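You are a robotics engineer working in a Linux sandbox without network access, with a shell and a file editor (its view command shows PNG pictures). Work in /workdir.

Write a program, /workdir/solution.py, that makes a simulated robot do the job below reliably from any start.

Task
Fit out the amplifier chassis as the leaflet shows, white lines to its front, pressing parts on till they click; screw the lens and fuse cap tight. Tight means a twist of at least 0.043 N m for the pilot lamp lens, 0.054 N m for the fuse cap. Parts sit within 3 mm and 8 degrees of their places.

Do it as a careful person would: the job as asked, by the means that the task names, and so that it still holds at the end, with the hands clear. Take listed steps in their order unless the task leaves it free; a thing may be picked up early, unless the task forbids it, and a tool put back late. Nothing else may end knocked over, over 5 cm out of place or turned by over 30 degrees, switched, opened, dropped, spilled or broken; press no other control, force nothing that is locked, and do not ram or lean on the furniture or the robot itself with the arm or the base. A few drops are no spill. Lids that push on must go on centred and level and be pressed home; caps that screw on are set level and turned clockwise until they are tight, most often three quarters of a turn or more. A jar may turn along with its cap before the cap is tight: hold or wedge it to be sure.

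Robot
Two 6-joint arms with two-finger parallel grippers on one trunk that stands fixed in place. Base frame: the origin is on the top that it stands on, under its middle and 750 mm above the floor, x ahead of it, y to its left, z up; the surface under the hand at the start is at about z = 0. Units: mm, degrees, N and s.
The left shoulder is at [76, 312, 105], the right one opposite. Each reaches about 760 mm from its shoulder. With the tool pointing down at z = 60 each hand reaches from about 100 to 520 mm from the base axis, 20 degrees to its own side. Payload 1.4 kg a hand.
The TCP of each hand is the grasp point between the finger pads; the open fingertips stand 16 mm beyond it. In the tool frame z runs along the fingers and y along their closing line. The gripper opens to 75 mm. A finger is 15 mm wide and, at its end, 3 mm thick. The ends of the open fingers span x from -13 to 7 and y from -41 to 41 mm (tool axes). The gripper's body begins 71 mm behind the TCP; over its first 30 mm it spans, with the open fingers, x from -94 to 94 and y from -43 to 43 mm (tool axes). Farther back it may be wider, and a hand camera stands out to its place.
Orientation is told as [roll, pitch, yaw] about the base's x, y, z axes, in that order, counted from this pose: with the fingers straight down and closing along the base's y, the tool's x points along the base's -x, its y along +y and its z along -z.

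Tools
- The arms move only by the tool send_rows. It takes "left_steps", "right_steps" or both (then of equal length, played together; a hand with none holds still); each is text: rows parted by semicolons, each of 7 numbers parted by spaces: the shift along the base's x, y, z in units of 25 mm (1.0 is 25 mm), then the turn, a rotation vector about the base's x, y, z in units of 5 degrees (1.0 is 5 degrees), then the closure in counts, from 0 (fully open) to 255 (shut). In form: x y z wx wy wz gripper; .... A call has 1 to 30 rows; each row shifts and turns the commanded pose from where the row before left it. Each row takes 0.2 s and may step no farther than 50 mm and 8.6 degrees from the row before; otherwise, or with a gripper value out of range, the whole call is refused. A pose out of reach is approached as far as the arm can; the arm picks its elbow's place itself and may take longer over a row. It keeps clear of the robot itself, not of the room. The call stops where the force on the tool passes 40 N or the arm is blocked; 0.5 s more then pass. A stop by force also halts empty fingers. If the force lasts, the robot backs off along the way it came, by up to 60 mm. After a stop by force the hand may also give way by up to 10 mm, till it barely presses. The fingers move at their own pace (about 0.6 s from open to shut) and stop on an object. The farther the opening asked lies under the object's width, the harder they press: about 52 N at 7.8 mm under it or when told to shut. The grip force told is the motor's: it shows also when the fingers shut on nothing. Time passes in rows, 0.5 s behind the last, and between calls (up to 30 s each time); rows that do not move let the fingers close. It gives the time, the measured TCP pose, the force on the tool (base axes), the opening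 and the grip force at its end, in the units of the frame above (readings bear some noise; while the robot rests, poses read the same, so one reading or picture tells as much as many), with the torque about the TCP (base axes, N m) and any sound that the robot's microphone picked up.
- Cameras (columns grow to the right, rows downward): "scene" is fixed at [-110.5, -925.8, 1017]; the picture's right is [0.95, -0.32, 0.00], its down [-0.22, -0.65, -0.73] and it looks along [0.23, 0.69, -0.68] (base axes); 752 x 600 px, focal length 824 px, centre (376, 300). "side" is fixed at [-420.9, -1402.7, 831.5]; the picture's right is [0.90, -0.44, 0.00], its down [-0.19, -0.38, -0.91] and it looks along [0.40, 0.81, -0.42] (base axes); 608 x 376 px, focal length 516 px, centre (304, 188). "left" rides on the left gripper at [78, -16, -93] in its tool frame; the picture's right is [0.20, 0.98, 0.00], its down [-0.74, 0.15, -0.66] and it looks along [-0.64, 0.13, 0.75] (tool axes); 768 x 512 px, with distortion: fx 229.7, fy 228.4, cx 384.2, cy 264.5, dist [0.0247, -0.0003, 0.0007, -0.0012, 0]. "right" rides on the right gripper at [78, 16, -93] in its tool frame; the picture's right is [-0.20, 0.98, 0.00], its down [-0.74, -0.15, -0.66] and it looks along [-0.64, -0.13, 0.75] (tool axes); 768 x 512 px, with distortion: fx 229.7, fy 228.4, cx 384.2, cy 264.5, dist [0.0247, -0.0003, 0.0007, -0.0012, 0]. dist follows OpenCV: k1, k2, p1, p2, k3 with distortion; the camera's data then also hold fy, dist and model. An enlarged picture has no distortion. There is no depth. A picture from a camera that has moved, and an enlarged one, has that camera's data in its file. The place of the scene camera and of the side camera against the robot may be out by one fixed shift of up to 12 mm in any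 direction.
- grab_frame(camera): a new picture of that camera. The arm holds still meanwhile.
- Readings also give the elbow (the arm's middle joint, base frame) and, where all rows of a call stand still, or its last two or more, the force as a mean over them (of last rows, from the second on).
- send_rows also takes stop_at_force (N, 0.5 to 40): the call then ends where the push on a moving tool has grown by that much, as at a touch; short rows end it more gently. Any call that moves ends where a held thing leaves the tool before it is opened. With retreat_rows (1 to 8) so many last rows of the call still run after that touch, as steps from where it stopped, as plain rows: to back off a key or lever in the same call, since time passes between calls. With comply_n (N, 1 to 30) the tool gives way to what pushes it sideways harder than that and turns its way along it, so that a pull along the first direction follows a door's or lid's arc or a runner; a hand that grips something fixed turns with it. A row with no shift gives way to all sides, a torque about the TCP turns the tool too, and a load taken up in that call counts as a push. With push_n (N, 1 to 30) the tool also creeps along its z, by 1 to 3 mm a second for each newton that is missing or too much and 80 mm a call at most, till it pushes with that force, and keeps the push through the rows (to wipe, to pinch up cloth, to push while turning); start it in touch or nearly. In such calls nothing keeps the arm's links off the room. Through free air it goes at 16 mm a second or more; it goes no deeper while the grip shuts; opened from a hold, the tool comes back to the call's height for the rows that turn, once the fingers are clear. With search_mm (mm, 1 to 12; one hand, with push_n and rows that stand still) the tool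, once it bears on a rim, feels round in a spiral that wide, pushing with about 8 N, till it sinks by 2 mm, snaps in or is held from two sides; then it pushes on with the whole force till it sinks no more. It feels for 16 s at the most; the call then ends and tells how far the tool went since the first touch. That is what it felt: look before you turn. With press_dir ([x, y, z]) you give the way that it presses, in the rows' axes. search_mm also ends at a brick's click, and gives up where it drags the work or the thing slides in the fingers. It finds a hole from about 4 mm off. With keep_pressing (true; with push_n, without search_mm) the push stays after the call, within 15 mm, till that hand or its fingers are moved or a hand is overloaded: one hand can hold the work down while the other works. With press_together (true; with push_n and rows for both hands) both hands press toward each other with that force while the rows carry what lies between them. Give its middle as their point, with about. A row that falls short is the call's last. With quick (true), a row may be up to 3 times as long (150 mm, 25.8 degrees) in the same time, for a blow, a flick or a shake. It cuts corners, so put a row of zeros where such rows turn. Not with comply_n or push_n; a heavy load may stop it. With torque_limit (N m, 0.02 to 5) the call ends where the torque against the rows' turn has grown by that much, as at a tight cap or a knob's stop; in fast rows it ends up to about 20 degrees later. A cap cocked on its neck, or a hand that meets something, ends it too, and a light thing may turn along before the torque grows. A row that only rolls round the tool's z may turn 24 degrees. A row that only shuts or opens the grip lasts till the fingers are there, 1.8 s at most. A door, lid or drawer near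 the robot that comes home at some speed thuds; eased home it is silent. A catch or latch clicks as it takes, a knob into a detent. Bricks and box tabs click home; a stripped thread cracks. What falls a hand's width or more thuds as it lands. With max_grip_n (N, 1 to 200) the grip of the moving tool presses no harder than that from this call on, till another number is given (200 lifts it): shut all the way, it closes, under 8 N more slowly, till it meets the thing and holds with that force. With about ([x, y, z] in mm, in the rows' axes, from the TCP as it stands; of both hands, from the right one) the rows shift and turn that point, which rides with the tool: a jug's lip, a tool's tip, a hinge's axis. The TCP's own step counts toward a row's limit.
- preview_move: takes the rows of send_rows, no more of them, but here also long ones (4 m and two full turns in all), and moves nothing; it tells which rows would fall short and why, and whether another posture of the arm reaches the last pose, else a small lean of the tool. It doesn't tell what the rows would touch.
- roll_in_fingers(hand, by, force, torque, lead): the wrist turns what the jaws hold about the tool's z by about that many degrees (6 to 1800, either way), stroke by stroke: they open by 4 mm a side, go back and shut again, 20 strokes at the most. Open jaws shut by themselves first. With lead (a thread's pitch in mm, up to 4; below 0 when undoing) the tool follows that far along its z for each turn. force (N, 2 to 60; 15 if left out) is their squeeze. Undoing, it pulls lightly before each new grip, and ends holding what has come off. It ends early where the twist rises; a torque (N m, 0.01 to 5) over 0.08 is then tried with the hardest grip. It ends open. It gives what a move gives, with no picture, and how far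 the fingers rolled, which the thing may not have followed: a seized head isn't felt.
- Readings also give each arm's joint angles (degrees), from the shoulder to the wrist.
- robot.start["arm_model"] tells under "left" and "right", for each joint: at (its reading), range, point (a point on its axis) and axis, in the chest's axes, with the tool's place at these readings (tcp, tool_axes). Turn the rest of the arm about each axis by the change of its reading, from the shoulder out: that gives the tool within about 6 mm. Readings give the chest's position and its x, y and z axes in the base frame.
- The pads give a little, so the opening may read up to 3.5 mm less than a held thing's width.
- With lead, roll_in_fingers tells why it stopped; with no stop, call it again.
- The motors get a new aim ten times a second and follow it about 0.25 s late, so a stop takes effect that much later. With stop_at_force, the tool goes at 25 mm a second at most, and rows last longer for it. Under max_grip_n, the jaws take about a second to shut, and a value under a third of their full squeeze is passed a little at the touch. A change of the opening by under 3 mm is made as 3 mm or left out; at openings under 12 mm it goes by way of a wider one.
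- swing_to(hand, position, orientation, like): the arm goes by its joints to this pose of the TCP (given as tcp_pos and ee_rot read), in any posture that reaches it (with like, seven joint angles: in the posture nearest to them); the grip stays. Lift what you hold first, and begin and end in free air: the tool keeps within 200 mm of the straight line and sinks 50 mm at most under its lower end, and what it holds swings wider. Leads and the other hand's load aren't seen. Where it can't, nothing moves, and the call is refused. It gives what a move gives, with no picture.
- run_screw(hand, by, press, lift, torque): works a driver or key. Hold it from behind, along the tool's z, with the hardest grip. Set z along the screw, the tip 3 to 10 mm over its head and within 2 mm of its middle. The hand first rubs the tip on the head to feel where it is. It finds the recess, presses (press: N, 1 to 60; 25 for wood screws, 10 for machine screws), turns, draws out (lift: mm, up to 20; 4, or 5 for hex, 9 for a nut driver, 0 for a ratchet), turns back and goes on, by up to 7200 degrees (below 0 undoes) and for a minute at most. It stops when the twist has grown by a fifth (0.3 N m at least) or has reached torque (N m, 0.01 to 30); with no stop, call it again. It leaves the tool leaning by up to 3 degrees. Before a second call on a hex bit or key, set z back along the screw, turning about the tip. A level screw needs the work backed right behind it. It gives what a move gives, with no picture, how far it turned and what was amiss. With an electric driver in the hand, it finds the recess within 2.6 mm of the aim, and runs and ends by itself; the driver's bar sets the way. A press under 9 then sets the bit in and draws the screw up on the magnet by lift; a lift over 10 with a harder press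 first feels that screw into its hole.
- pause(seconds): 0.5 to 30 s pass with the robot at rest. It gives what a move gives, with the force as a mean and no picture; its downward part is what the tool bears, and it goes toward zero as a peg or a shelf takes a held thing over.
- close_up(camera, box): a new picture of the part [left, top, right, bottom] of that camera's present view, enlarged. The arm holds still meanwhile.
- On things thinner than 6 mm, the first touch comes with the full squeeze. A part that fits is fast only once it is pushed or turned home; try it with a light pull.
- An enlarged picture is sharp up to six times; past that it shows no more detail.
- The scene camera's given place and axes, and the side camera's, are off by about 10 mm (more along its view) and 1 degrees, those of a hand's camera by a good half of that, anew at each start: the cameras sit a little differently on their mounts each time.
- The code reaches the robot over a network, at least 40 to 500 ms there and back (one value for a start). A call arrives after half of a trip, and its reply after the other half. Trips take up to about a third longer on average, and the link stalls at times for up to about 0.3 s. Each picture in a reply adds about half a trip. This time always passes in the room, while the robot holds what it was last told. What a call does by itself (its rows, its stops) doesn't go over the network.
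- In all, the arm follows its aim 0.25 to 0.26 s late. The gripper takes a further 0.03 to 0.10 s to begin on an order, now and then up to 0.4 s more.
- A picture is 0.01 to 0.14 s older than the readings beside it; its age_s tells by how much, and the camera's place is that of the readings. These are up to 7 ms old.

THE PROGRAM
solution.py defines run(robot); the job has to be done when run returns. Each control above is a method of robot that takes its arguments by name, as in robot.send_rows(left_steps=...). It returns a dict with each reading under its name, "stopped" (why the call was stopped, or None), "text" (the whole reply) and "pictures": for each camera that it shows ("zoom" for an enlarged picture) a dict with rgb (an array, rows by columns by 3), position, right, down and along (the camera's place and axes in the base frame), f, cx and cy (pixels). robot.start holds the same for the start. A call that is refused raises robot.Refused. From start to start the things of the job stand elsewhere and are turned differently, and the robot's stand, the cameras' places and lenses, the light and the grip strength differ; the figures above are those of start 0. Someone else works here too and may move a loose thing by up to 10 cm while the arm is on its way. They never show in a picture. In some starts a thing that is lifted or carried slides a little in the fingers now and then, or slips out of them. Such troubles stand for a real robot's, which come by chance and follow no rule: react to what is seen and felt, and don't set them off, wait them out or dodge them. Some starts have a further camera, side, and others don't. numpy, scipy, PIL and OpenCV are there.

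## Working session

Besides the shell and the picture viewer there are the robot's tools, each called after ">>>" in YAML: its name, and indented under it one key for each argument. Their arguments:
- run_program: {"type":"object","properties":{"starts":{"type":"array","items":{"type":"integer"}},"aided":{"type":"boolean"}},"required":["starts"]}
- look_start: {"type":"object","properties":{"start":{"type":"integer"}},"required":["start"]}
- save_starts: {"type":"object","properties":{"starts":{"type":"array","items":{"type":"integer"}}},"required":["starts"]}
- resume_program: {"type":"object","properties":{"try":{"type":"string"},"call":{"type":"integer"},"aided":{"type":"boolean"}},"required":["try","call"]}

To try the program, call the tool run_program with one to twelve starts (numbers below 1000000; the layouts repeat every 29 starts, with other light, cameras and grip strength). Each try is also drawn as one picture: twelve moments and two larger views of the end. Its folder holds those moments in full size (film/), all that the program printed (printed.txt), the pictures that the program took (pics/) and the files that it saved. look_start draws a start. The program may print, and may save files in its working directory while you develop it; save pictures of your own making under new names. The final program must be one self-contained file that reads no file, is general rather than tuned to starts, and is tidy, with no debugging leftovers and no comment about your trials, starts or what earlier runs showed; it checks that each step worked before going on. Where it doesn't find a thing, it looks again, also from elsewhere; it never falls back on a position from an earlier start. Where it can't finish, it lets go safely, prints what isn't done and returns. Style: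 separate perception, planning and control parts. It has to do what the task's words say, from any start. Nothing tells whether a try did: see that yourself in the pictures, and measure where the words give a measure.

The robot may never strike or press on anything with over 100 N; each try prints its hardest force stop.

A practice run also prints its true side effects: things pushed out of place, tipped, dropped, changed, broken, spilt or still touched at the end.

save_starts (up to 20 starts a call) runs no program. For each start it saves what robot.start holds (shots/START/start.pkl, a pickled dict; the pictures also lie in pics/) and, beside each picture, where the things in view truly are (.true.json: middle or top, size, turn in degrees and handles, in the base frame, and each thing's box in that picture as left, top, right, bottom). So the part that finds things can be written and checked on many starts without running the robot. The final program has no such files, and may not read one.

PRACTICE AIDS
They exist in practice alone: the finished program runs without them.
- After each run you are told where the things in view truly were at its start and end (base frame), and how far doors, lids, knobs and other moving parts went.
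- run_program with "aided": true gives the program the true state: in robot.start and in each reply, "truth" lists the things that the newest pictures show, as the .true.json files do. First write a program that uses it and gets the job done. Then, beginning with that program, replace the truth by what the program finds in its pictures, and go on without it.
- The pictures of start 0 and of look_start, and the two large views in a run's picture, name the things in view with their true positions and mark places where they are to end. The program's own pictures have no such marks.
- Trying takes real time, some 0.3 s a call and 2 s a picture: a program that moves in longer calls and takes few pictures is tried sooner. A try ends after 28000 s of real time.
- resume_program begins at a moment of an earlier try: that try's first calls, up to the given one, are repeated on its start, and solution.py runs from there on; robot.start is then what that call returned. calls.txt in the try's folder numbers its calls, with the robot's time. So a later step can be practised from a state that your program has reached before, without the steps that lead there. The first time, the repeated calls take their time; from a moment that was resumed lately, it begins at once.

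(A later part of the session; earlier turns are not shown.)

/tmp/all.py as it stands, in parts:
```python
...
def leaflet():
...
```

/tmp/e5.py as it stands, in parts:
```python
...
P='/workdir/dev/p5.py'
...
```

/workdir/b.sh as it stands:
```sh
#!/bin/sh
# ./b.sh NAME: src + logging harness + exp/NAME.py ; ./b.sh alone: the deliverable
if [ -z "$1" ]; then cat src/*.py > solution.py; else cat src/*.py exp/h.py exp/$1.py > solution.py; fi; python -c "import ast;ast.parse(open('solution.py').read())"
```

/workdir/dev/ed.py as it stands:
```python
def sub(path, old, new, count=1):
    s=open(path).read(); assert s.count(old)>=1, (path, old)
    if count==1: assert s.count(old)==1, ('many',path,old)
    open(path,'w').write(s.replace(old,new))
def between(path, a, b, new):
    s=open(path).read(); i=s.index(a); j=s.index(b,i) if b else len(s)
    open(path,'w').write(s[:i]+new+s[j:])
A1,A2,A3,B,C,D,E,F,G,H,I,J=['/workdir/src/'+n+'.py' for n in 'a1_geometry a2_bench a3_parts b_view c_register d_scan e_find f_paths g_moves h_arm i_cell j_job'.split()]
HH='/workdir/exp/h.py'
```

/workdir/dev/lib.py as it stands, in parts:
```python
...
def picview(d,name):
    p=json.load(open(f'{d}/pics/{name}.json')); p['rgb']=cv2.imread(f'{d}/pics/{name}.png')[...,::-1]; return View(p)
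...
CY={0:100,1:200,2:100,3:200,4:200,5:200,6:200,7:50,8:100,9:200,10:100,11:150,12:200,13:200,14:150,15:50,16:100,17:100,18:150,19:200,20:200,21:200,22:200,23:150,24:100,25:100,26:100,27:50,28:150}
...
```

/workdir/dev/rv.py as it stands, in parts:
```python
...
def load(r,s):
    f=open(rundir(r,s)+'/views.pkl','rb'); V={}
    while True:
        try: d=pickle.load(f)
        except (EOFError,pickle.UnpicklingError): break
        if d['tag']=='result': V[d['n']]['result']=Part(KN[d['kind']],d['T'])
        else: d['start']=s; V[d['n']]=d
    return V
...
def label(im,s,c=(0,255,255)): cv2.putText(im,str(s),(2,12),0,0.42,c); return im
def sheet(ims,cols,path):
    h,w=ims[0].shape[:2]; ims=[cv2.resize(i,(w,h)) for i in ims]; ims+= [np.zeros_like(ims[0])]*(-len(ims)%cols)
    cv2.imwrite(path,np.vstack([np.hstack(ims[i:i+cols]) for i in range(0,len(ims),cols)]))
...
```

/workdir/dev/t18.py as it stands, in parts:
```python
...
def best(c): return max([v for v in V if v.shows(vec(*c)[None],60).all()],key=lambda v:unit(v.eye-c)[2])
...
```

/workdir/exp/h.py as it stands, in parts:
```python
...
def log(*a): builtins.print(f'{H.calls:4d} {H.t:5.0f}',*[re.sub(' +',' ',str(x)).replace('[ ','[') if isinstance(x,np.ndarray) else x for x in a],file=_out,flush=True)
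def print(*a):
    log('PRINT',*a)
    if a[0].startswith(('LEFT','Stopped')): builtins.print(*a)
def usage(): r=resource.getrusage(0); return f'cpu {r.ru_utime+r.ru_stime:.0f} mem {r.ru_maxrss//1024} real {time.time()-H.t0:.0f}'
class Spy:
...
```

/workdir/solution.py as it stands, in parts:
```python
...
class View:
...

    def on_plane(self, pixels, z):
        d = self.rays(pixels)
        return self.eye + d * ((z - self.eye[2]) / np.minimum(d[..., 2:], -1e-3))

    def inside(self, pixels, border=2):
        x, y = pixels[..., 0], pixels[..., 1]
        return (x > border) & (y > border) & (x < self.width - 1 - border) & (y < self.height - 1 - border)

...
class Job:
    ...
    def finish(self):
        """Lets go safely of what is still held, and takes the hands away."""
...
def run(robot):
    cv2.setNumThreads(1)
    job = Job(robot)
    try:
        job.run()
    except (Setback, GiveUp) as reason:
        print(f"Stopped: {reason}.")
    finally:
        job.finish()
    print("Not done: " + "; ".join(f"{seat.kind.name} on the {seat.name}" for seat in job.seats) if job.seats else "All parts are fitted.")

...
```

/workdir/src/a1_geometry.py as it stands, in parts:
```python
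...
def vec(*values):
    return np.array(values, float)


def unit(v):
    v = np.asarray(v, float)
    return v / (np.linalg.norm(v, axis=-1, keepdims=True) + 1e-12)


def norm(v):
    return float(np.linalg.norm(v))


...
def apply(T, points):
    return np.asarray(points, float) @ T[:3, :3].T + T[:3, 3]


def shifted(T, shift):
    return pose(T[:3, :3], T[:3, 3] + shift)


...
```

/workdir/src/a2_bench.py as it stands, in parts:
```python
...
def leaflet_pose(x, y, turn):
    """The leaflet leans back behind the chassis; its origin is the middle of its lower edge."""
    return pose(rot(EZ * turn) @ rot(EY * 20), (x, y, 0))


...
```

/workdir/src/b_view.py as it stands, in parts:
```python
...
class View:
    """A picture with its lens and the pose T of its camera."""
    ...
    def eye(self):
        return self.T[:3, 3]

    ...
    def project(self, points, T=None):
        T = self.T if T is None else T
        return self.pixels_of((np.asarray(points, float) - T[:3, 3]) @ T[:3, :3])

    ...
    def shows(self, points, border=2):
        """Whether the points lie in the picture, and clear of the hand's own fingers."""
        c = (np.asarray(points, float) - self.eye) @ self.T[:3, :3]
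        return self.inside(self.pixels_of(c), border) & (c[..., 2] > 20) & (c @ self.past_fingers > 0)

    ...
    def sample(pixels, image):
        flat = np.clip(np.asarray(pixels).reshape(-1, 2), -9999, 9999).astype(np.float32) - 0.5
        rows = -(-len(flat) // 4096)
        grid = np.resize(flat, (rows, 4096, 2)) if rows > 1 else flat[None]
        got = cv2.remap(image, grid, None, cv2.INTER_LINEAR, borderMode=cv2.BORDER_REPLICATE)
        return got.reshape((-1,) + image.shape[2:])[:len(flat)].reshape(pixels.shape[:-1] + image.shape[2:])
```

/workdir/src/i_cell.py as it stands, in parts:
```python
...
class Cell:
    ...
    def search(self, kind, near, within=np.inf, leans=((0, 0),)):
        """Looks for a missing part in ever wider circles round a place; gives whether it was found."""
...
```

```bash
cd /workdir; cat > dev/t103.py <<'EOF'
exec(open('/workdir/dev/rv.py').read())
D={}
for d in sorted(glob.glob('runs/0[23]*_start*')):
    if len(glob.glob(d+'/pics/*.json'))>250: D[int(d.split('start')[-1])%29]=d
print(len(D),sorted(set(range(29))-set(D)))
Y,S=np.meshgrid(np.arange(250,-250,-1.0),np.arange(345,-15,-1.0)); ims=[]
for lay,d in sorted(D.items()):
    m=re.search(r'leaflet \[([^\]]*)\]',open(d+'/log.txt').read()); lp=[float(x) for x in m.group(1).split()] if m else (150,20,0)
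    T=shifted(leaflet_pose(*lp),vec(259,CY[lay],0)); P=apply(T,np.stack([0*Y,Y,S],-1).reshape(-1,3)).reshape(Y.shape+(3,)); Q=P[100:300:20,60:440:20].reshape(-1,3); best=(0,None)
    for f in glob.glob(d+'/pics/*_left.json')+glob.glob(d+'/pics/*_right.json'):
        p=json.load(open(f)); p['rgb']=np.zeros((512,768,3),np.uint8); v=View(p)
        w=np.mean(v.shows(Q)*(v.project(Q)[:,1]<330)*np.minimum(np.abs(unit(v.eye-Q)@T[:3,0])/np.linalg.norm(v.eye-Q,axis=1),1/260))
        if w>best[0]: best=(w,f)
    v=picview(d,os.path.basename(best[1])[:-5]); im=v.sample(v.project(P),v.rgb)*v.shows(P)[...,None]
    im=np.clip(im*(215/np.percentile(im,92)),0,255).astype(np.uint8)[...,::-1].copy()
    ims.append(label(cv2.resize(im,(330,238),interpolation=cv2.INTER_AREA),lay,(0,0,255)))
sheet(ims,6,'v/a.png')
EOF
timeout 500 python dev/t103.py
```

```text
14 [1, 2, 4, 7, 8, 11, 12, 14, 20, 21, 22, 24, 26, 27, 28]
```

```bash
cd /workdir; sed -i 's/>250: D/>60: D/' dev/t103.py; sed -i "s#    if len(glob.glob(d+'/pics#    if os.path.exists(d+'/log.txt') and len(glob.glob(d+'/pics#" dev/t103.py; timeout 550 python dev/t103.py; df -h /workdir | tail -1
```

```text
29 []
/dev/vda        252G   13G   69G  16% /
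```

View /workdir/v/a.png

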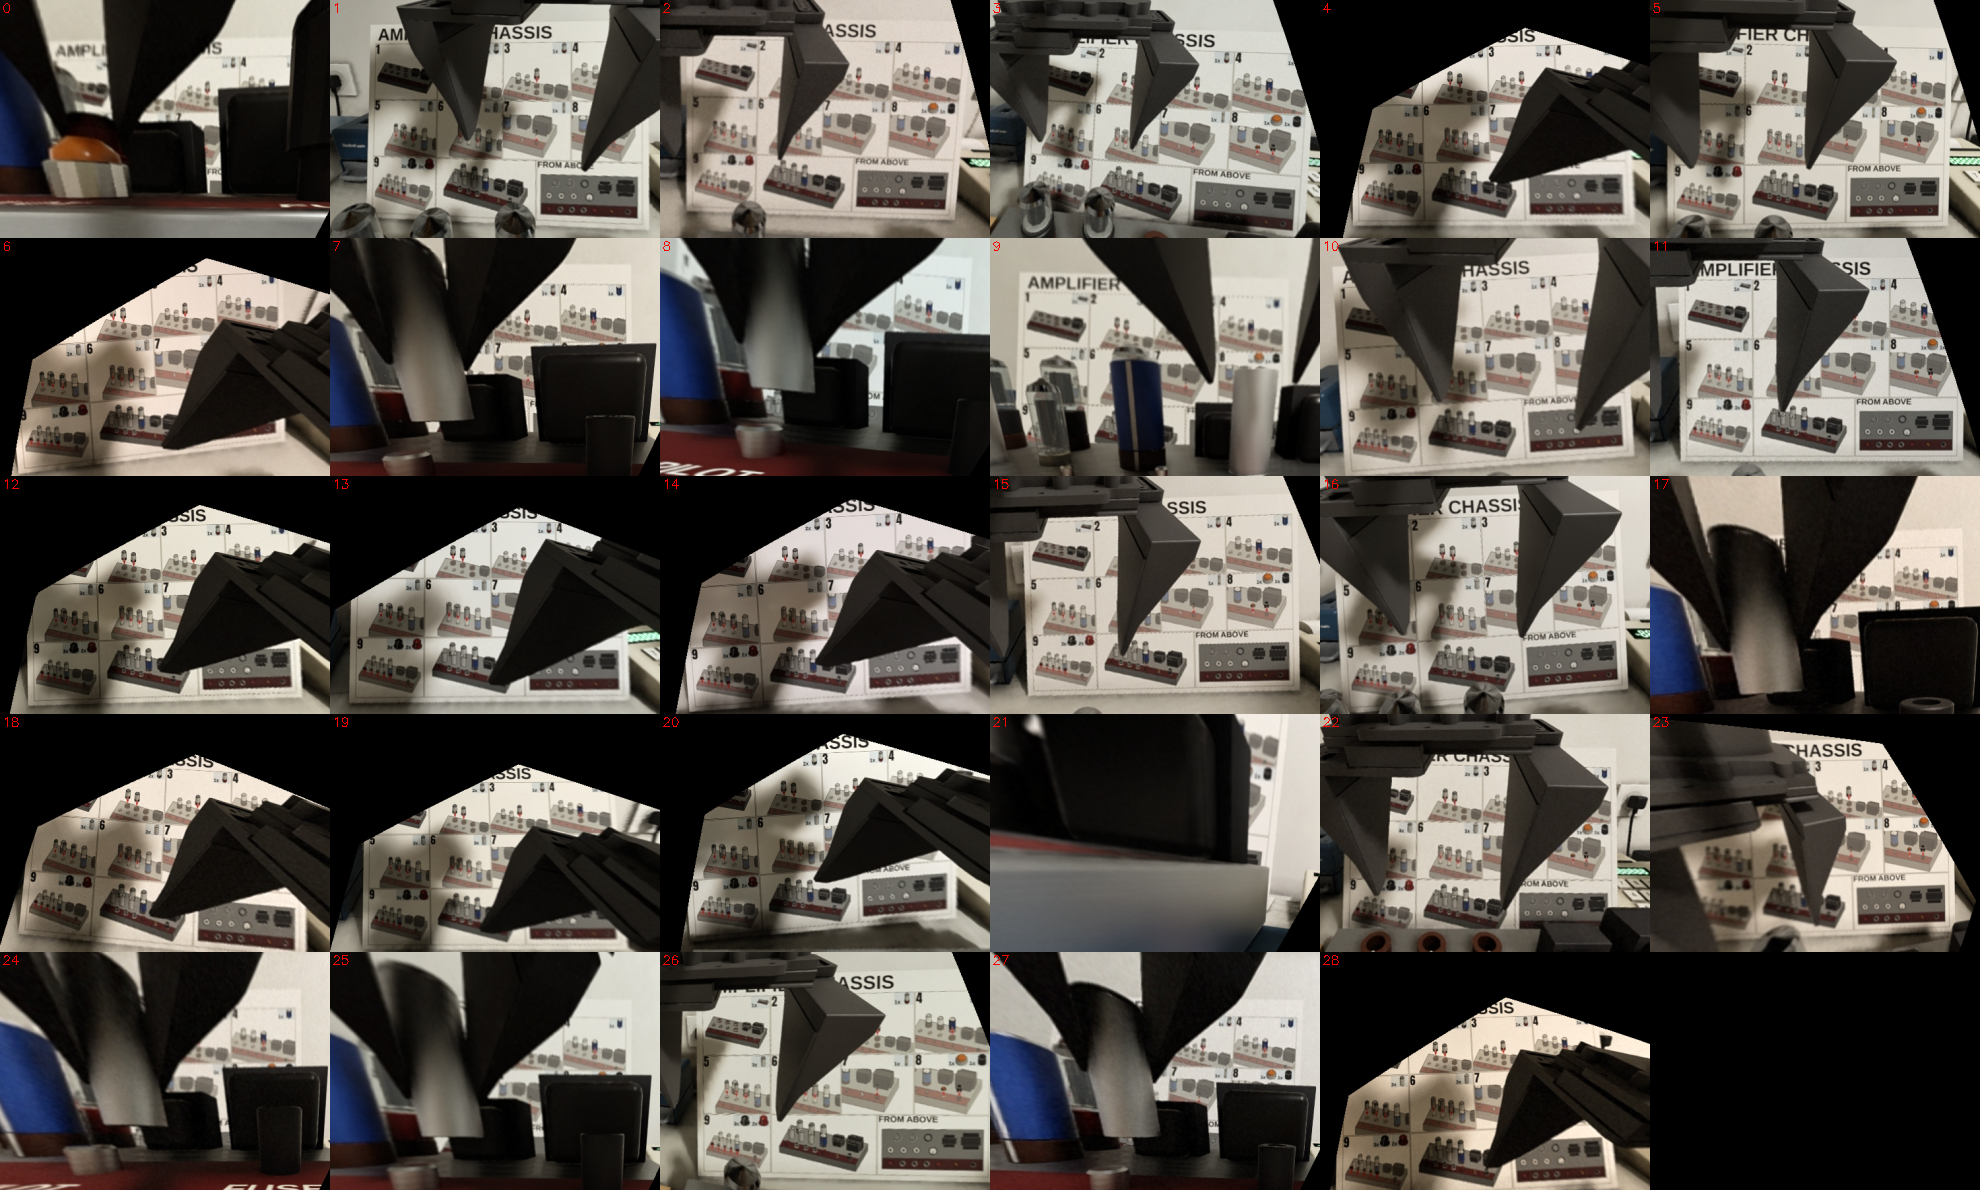

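```bash
cd /workdir; cat > dev/t104.py <<'EOF'
exec(open('/workdir/dev/rv.py').read())
D={}
for d in sorted(glob.glob('runs/03*_start*')):
    if os.path.exists(d+'/log.txt') and len(glob.glob(d+'/pics/*.json'))>60: D.setdefault(int(d.split('start')[-1])%29,[]).append(d)
Y,S=np.meshgrid(np.arange(0,-255,-0.5),np.arange(135,-30,-0.5)); ims=[]; ref=None
def crops(lay):
    out=[]
    for d in D.get(lay,[])[-2:]:
        m=re.search(r'leaflet \[([^\]]*)\]',open(d+'/log.txt').read()); lp=[float(x) for x in m.group(1).split()] if m else (150,20,0)
        T=shifted(leaflet_pose(*lp),vec(259,CY[lay],0)); P=apply(T,np.stack([0*Y,Y,S],-1).reshape(-1,3)).reshape(Y.shape+(3,)); Q=P[110:226:20,115:390:30].reshape(-1,3); C=[]
        for f in glob.glob(d+'/pics/*_left.json')+glob.glob(d+'/pics/*_right.json')+glob.glob(d+'/pics/*zoom.json'):
            p=json.load(open(f)); p['rgb']=np.zeros((512,768,3),np.uint8); v=View(p)
            if v.eye[2]>110 and v.shows(Q).all(): C.append((v.f[0]*np.mean(np.abs(unit(v.eye-Q)@T[:3,0])/np.linalg.norm(v.eye-Q,axis=1)),f))
        for w,f in sorted(C)[::-1][:14]:
            v=picview(d,os.path.basename(f)[:-5]); out.append((w,v.sample(v.project(P),v.rgb)))
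    return out
if len(sys.argv)>1:
    sheet([label(i[...,::-1].copy(),k) for k,(w,i) in enumerate(crops(15)[:9])],3,'v/a.png'); sys.exit()
X=np.full((140,300,3),200,np.uint8); X[12:128,12:288]=90; X[92:124,14:286]=(110,30,35)
for lay in range(29):
    best=(-9,np.zeros_like(X))
    for w,im in crops(lay):
        r=cv2.matchTemplate(im,X,cv2.TM_CCOEFF_NORMED); _,s,_,(x,y)=cv2.minMaxLoc(r); s+=0.12*np.log(w)
        if s>best[0]: best=(s,im[y:y+140,x:x+300])
    im=best[1]; im=(255*np.clip(im/(1+np.percentile(im,95)),0,1)**0.7).astype(np.uint8)
    ims.append(label(cv2.resize(im[...,::-1],(390,182),interpolation=cv2.INTER_CUBIC),lay,(255,0,0)))
sheet(ims,5,'v/a.png')
EOF
timeout 570 python dev/t104.py && echo ok
```

```text
ok
```

View /workdir/v/a.png

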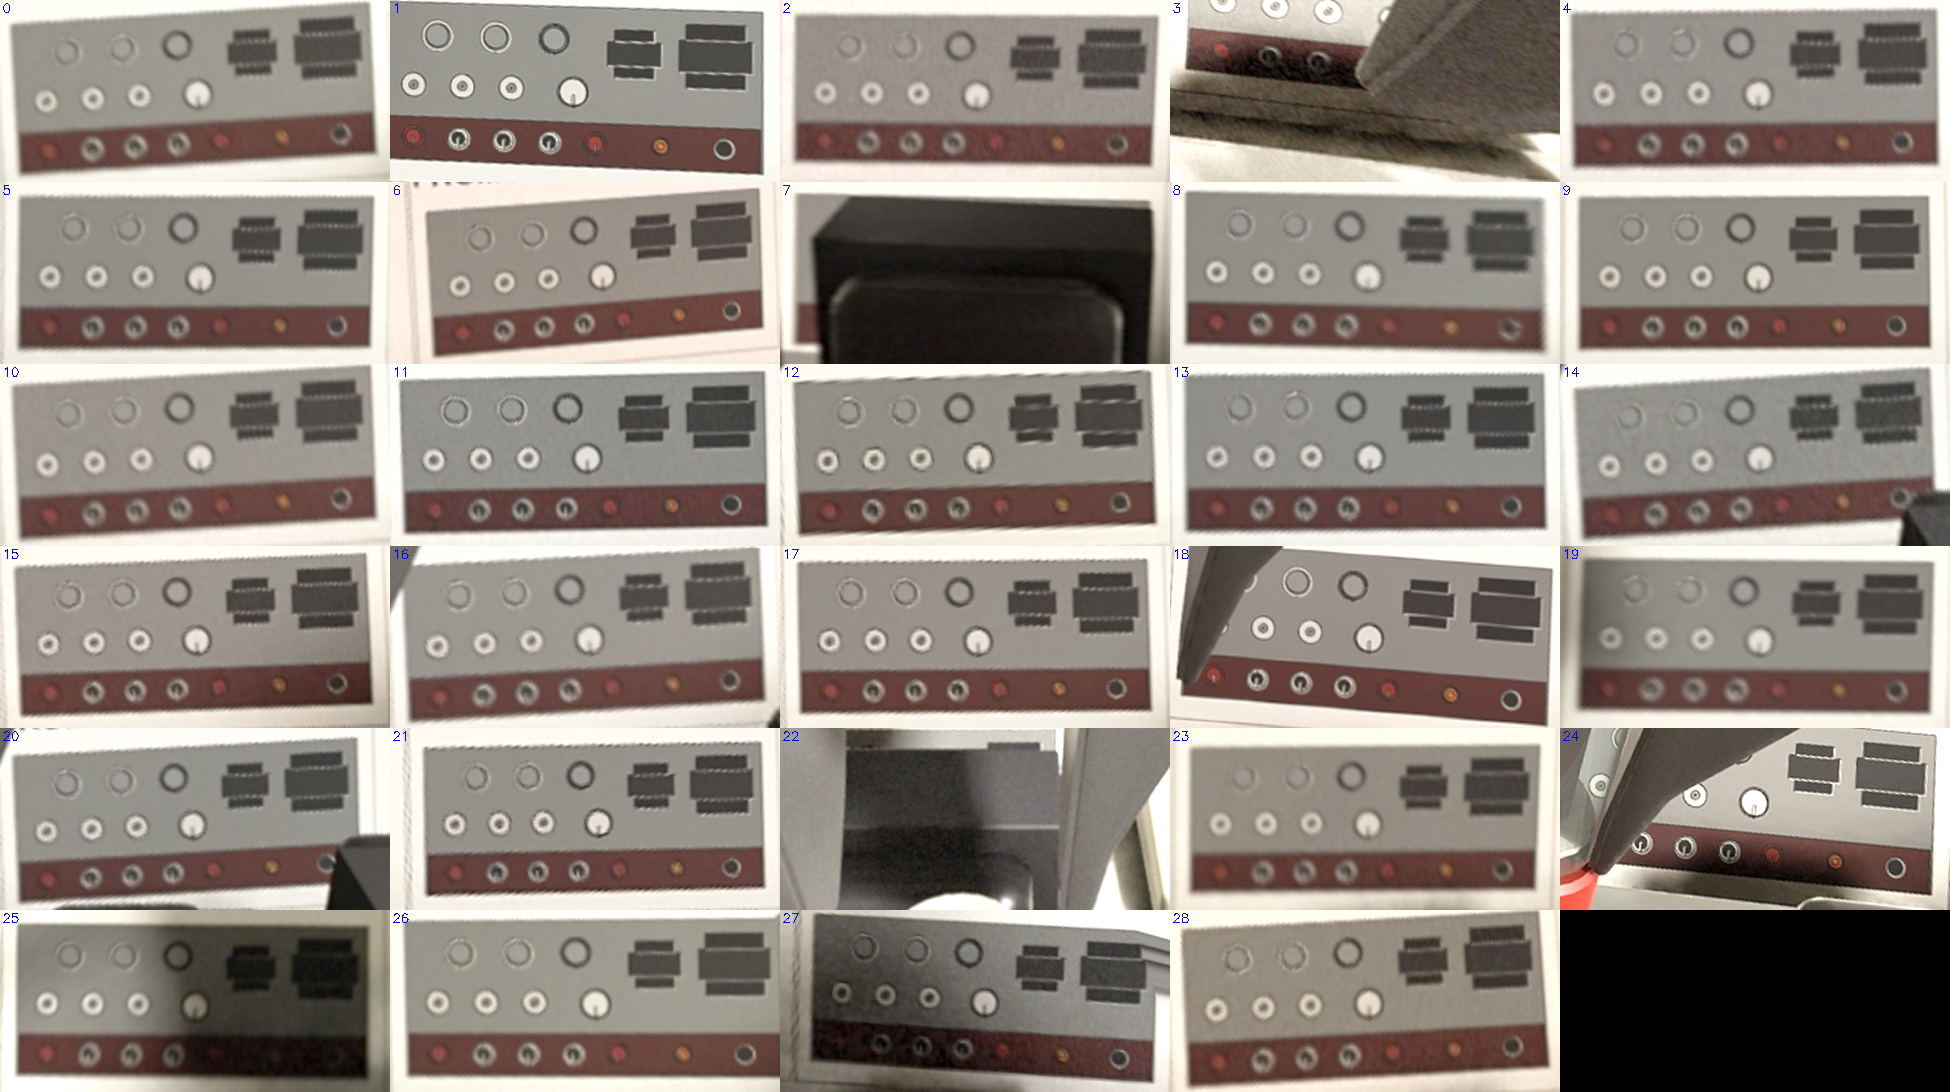

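```bash
cd /workdir; sed -n 1,153p src/a2_bench.py; ./b.sh; python - <<'EOF'
import ast,re
s=open('/workdir/solution.py').read(); t=ast.parse(s)
names=[n.name for n in ast.walk(t) if isinstance(n,(ast.FunctionDef,ast.ClassDef))]+[x.id for n in t.body if isinstance(n,ast.Assign) for tg in n.targets for x in ast.walk(tg) if isinstance(x,ast.Name)]
names+=list({n.attr for n in ast.walk(t) if isinstance(n,ast.Attribute) and isinstance(n.ctx,ast.Store)})
print('used once:',[n for n in set(names) if len(re.findall(r'\b'+n+r'\b',s))<2 and not n.startswith('__')])
print(len(s.split('\n')),max(map(len,s.split('\n'))),re.findall(r'open\(|pickle|truth|TODO|debug',s)); print(s[:300])
EOF
```

```text
# ======================================================================================
# The workplace. All places are in the bench frame: its origin is on the table under the
# middle of the chassis, x points to the chassis's back, y to its left and z up. Where the
# bench stands against the robot is found anew at each start.
# ======================================================================================

MAT_TOP, CHASSIS_TOP = 9.0, 59.0
MAT = (-125.0, 92.0, -456.0, 456.0)
CHASSIS = (-85.0, 85.0, -200.0, 200.0)
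STRIP = (-83.4, -37.6, -197.0, 197.0)
BIG_RACK, BIG_RACK_TOP = (52.0, 92.0, 228.0, 449.0), 24.6
SMALL_RACK, SMALL_RACK_TOP = (-4.8, 27.2, 232.0, 372.0), 21.2
BIG_HOLES = [vec(72.1, 251.0 + 58.0 * i, BIG_RACK_TOP) for i in range(4)]
SMALL_HOLES = [vec(11.2, 252.0 + 50.0 * i, SMALL_RACK_TOP) for i in range(3)]
FUSE_STAND = vec(-42.0, 247.0, 21.0)
OCTAL_SOCKETS = [vec(51, 140, 73), vec(51, 78, 73), vec(51, 16, 73), vec(-5, -4, 73)]
NOVAL_SOCKETS = [vec(-3, 165, 67.2), vec(-3, 113, 67.2), vec(-3, 61, 67.2)]
SHAFTS = [vec(-59, 165 - 48 * i, 72) for i in range(5)]
PILOT_STUD = vec(-59, -95, 68)
FUSE_HOLDER = vec(-59, -160, 79)
LEAFLET_GUESS = vec(150, 20, 0)
LEAFLET_PICTURES = [[(-57.5, 22), (-57.5, 80), (-194.5, 80), (-194.5, 22)], [(87.5, 46), (71, 80), (-38, 57), (-22, 19)],
                    [(196.5, 40), (183.5, 67), (105.5, 50), (116.5, 22)]]


class Solid:
    """A box or, if round, a cylinder along its z; T is the pose of its middle."""

    def __init__(self, T, half, round=False, material="other"):
        self.T, self.half, self.round, self.material = T, vec(*half), round, material


def block(outline, top, bottom=-50.0, material="other"):
    x0, x1, y0, y1 = outline
    middle = ((x0 + x1) / 2, (y0 + y1) / 2, (top + bottom) / 2)
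    return Solid(pose(p=middle), ((x1 - x0) / 2, (y1 - y0) / 2, (top - bottom) / 2), False, material)


def rod(a, b, radius):
    return Solid(pose(frame_on_axis(b - a), (a + b) / 2), (radius, radius, norm(b - a) / 2), True)


def post(top, radius):
    return rod(top * (1, 1, 0), top, radius)


def floors():
    """The table, and the board with the mat on it."""
    return [block((-900, 900, -1200, 1200), 0.0, material="table"), block(MAT, MAT_TOP, material="mat"),
            block(np.add(MAT, (-3, 3, -3, 3)), MAT_TOP - 1.5, material="wood")]


def fixtures():
    solids = [block(CHASSIS, CHASSIS_TOP, material="steel"), block(STRIP, CHASSIS_TOP + 0.3, material="strip"),
              block(BIG_RACK, BIG_RACK_TOP, material="wood"), block(SMALL_RACK, SMALL_RACK_TOP, material="wood"),
              block(FUSE_STAND[[0, 0, 1, 1]] + (-12, 12, -12, 12), FUSE_STAND[2], material="wood"),
              block((14, 72, -100, -40), 110.0), block((5, 80, -192, -110), 128.0),
              post(PILOT_STUD, 6.0), post(FUSE_HOLDER, 6.7)]
    solids += [post(p, 16.3) for p in OCTAL_SOCKETS] + [post(p, 10.6) for p in NOVAL_SOCKETS]
    return solids + [post(p, 3.2) for p in SHAFTS]


def fixture_balls():
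    """Balls (x, y, z, radius) that cover the round fixtures, which could be taken for parts."""
    posts = [solid for solid in fixtures() if solid.round]
    return np.array([(*s.T[:2, 3], z, s.half[0] + 1) for s in posts for z in np.linspace(CHASSIS_TOP + 3, 2 * s.half[2], 3)])


def leaflet_pose(x, y, turn):
    """The leaflet leans back behind the chassis; its origin is the middle of its lower edge."""
    return pose(rot(EZ * turn) @ rot(EY * 20), (x, y, 0))


def leaflet_solid(T=None):
    """The room that the leaflet takes up at a pose or, as long as that is not known, anywhere that it may stand."""
    if T is None:
        return Solid(leaflet_pose(105, 20, 0) @ pose(p=(70, 0, 150)), (70, 240, 170))
    return Solid(T @ pose(p=(30, 0, 150)), (37, 217, 167))


def furniture():
    return [block((188, 330, 374, 491), 90.0), block((141, 190, 395, 475), 39.5, 35.5),  # label printer, its tray
            block((205, 330, 268, 348), 120.0),  # stapler
            block((56, 122, 529, 720), 28.0), block((118, 330, 529, 720), 52.0), block((66, 106, 540, 720), 33.0),  # scale
            block((-74, 40, 544, 700), 80.0),  # carton
            block((100, 215, -402, -227), 42.0), block((215, 330, -402, -227), 70.0),  # calculator
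            block((126.5, 330, -700, -455.5), 42.5),  # desk tray
            block((330, 500, -900, 900), 900.0)]  # wall


class Room:
    """A set of solids that tells distances and lines of sight."""

    def __init__(self, solids):
        self.solids = list(solids)
        self.into = np.array([inv(s.T) for s in self.solids])
        self.R = self.into[:, :3, :3].transpose(2, 1, 0).reshape(3, -1)
        self.p = self.into[:, :3, 3].T
        self.half = np.array([s.half for s in self.solids]).T
        self.round = np.array([s.round for s in self.solids])

    def _local(self, points):
        return (points @ self.R).reshape(len(points), *self.p.shape) + self.p

    @staticmethod
    def _distance(local, half, round):
        """Signed distances of points, given in their solids' own axes along the second dimension."""
        c = np.abs(local)
        x = np.where(round, np.hypot(c[:, 0], c[:, 1]), c[:, 0]) - half[0]
        y = np.where(round, x, c[:, 1] - half[1])
        z = c[:, 2] - half[2]
        outside = np.maximum(x, 0) ** 2 + np.maximum(y, 0) ** 2 * ~round + np.maximum(z, 0) ** 2
        return np.sqrt(outside) + np.minimum(np.maximum(np.maximum(x, y), z), 0)

    def distances(self, points):
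        """The signed distance of each point (rows) from each solid (columns)."""
        return self._distance(self._local(points), self.half, self.round)

    def least_distance(self, poses, groups, enough):
        """For each pose of a body made of groups of balls, its distance from the room, if less than enough."""
        middles = groups[..., :3].mean(1)
        sizes = (np.linalg.norm(groups[..., :3] - middles[:, None], axis=-1) + groups[..., 3]).max(1)
        least = np.full(len(poses), float(enough))
        for first in range(0, len(poses), 200):
            T = poses[first:first + 200]
            rough = self.distances((middles @ T[:, :3, :3].transpose(0, 2, 1) + T[:, None, :3, 3]).reshape(-1, 3))
            n, group, solid = np.nonzero(rough.reshape(len(T), len(groups), -1) < sizes[:, None] + enough)
            into = self.into[solid] @ T[n]
            local = into[:, :3, :3] @ groups[group, :, :3].transpose(0, 2, 1) + into[:, :3, 3:]
            fine = self._distance(local, self.half[:, solid, None], self.round[solid, None]) - groups[group, :, 3]
            np.minimum.at(least, first + n, fine.min(1))
        return least

    def _entries(self, starts, ways, shrink):
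        """Where along each way (rows) it enters each solid (columns), taken as a box; infinite if it does not."""
        a = self._local(starts).astype(np.float32)
        d = (ways @ self.R).reshape(len(ways), 3, -1).astype(np.float32) + 1e-9
        half = np.maximum(self.half - shrink, 0.1).astype(np.float32)
        half[:2] *= np.where(self.round, 0.9, 1.0)
        t0, t1 = (-half - a) / d, (half - a) / d
        enter, leave = np.minimum(t0, t1).max(1), np.maximum(t0, t1).min(1)
        return np.where((enter < leave) & (leave > 0), enter, np.inf)

    def hides(self, eye, points):
        """Whether a solid stands between the eye and each point."""
        return self._entries(points, eye - points, 1.0).min(1) < 1

    def cast(self, start, ways):
        """Which solid each ray from a point meets first, and how far along its way."""
        entries = np.concatenate([self._entries(start[None], ways[i:i + 2000], 0.0) for i in range(0, len(ways), 2000)])
        return entries.argmin(1), entries.min(1)
used once: ['on_plane']
3040 163 []
import functools
import itertools
import math
import re

import cv2
import numpy as np
from scipy import ndimage
from scipy.spatial.transform import Rotation

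# ======================================================================================
# Geometry. Lengths are in mm, angles in degrees; a 
```

```bash
cd /workdir; cat > /tmp/e3.py <<'EOF'
exec(open('/workdir/dev/ed.py').read())
between(B,'    def on_plane(self','    def inside(self','')
s=open(A1).read()
open(A1,'w').write('''"""Fits out the amplifier chassis in the order of its leaflet.

Each arm first learns its own errors from pictures of the chassis and of its fingertips, and finds the loose
parts at its end of the bench. Then, seat by seat, a part is looked at closely, taken (if need be after it
has been stood upright or passed to the other arm), measured in the fingers, felt onto its seat, pressed
till it clicks or screwed till it is tight, and looked at once more.

The file holds, in this order: geometry and what is known of the workplace, perception, planning and control.
"""

'''+s)
sub(J,'''    except (Setback, GiveUp) as reason:
        print(f"Stopped: {reason}.")
    finally:
        job.finish()
''','''    except Exception as reason:  # whatever has stopped the job, the hands have to let go safely
        print(f"Stopped: {reason}.")
    job.finish()
''')
EOF
python /tmp/e3.py; ./b.sh; tail -28 solution.py; grep -n "^# [A-Z]" solution.py | cut -c1-110; timeout 400 python dev/fake.py 12 | tail -2; cp solution.py bak/solution_v15.py; cp -r src bak/src_15
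```

```text
    def drop_off(self, arm):
        """Lowers the held part straight down onto whatever is there, and lets go."""
        self.touch_down(arm, arm.tool, 200)
        arm.release(arm.gap + 12)
        arm.glide(shifted(arm.aimed, 30 * EZ))

    def finish(self):
        """Lets go safely of what is still held, and takes the hands away."""
        for arm in self.cell.arms:
            steps = [lambda: arm.part and self.put_down(arm, self.seats[0]), lambda: arm.part and self.drop_off(arm),
                     lambda: self.cell.rest(arm)]
            for step in steps:
                try:
                    step()
                except Setback as setback:
                    print(f"While clearing away: {setback}.")


def run(robot):
    cv2.setNumThreads(1)
    job = Job(robot)
    try:
        job.run()
    except Exception as reason:  # whatever has stopped the job, the hands have to let go safely
        print(f"Stopped: {reason}.")
    job.finish()
    print("Not done: " + "; ".join(f"{seat.kind.name} on the {seat.name}" for seat in job.seats) if job.seats else "All parts are fitted.")
22:# Geometry. Lengths are in mm, angles in degrees; a pose is a 4 x 4 matrix.
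120:# Arm kinematics. The joints are swing, shoulder, elbow, wrist pitch, wrist yaw and roll,
231:# The workplace. All places are in the bench frame: its origin is on the table under the
384:# The parts. Each is round about its own z, which starts at its foot; its x points to its
498:# The job, in the leaflet's order
529:# Perception: pictures
597:# Perception: where a camera stands, from the edges of the chassis, the racks and the mat
780:# Perception: where each hand truly is. The joints' zeros, their sag, the arm's foot and the
984:# Perception: how well a part in a given pose explains a picture
987:# Mean and spread of warmth (log red/blue), greenness and log brightness; then the share of
1185:# Perception: finding the parts, their exact poses and their white lines
1509:# Planning: the arm's shape, clear paths and places to look from
1700:# Planning: the next move for a part. It goes to its seat if one hold suits both ends. Else it
1702:# All costs are in the same units, of which one more move costs MOVE.
2136:# Control: one arm. Its joints are soft, so it is told poses through its model, and presses
2370:# Control: both arms on the bench. Moves them clear of everything and looks for the parts.
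2375:# For each arm: where it looks to learn its errors (target, lean of the view, heading of the hand),
2620:# Control: taking, putting down and fitting the parts
2626:# How a part is rubbed over a rim, try after try: the strokes' heading, half their length, half their spr
layout 12 t 1008 calls 537 pics 206 cpu 66
```

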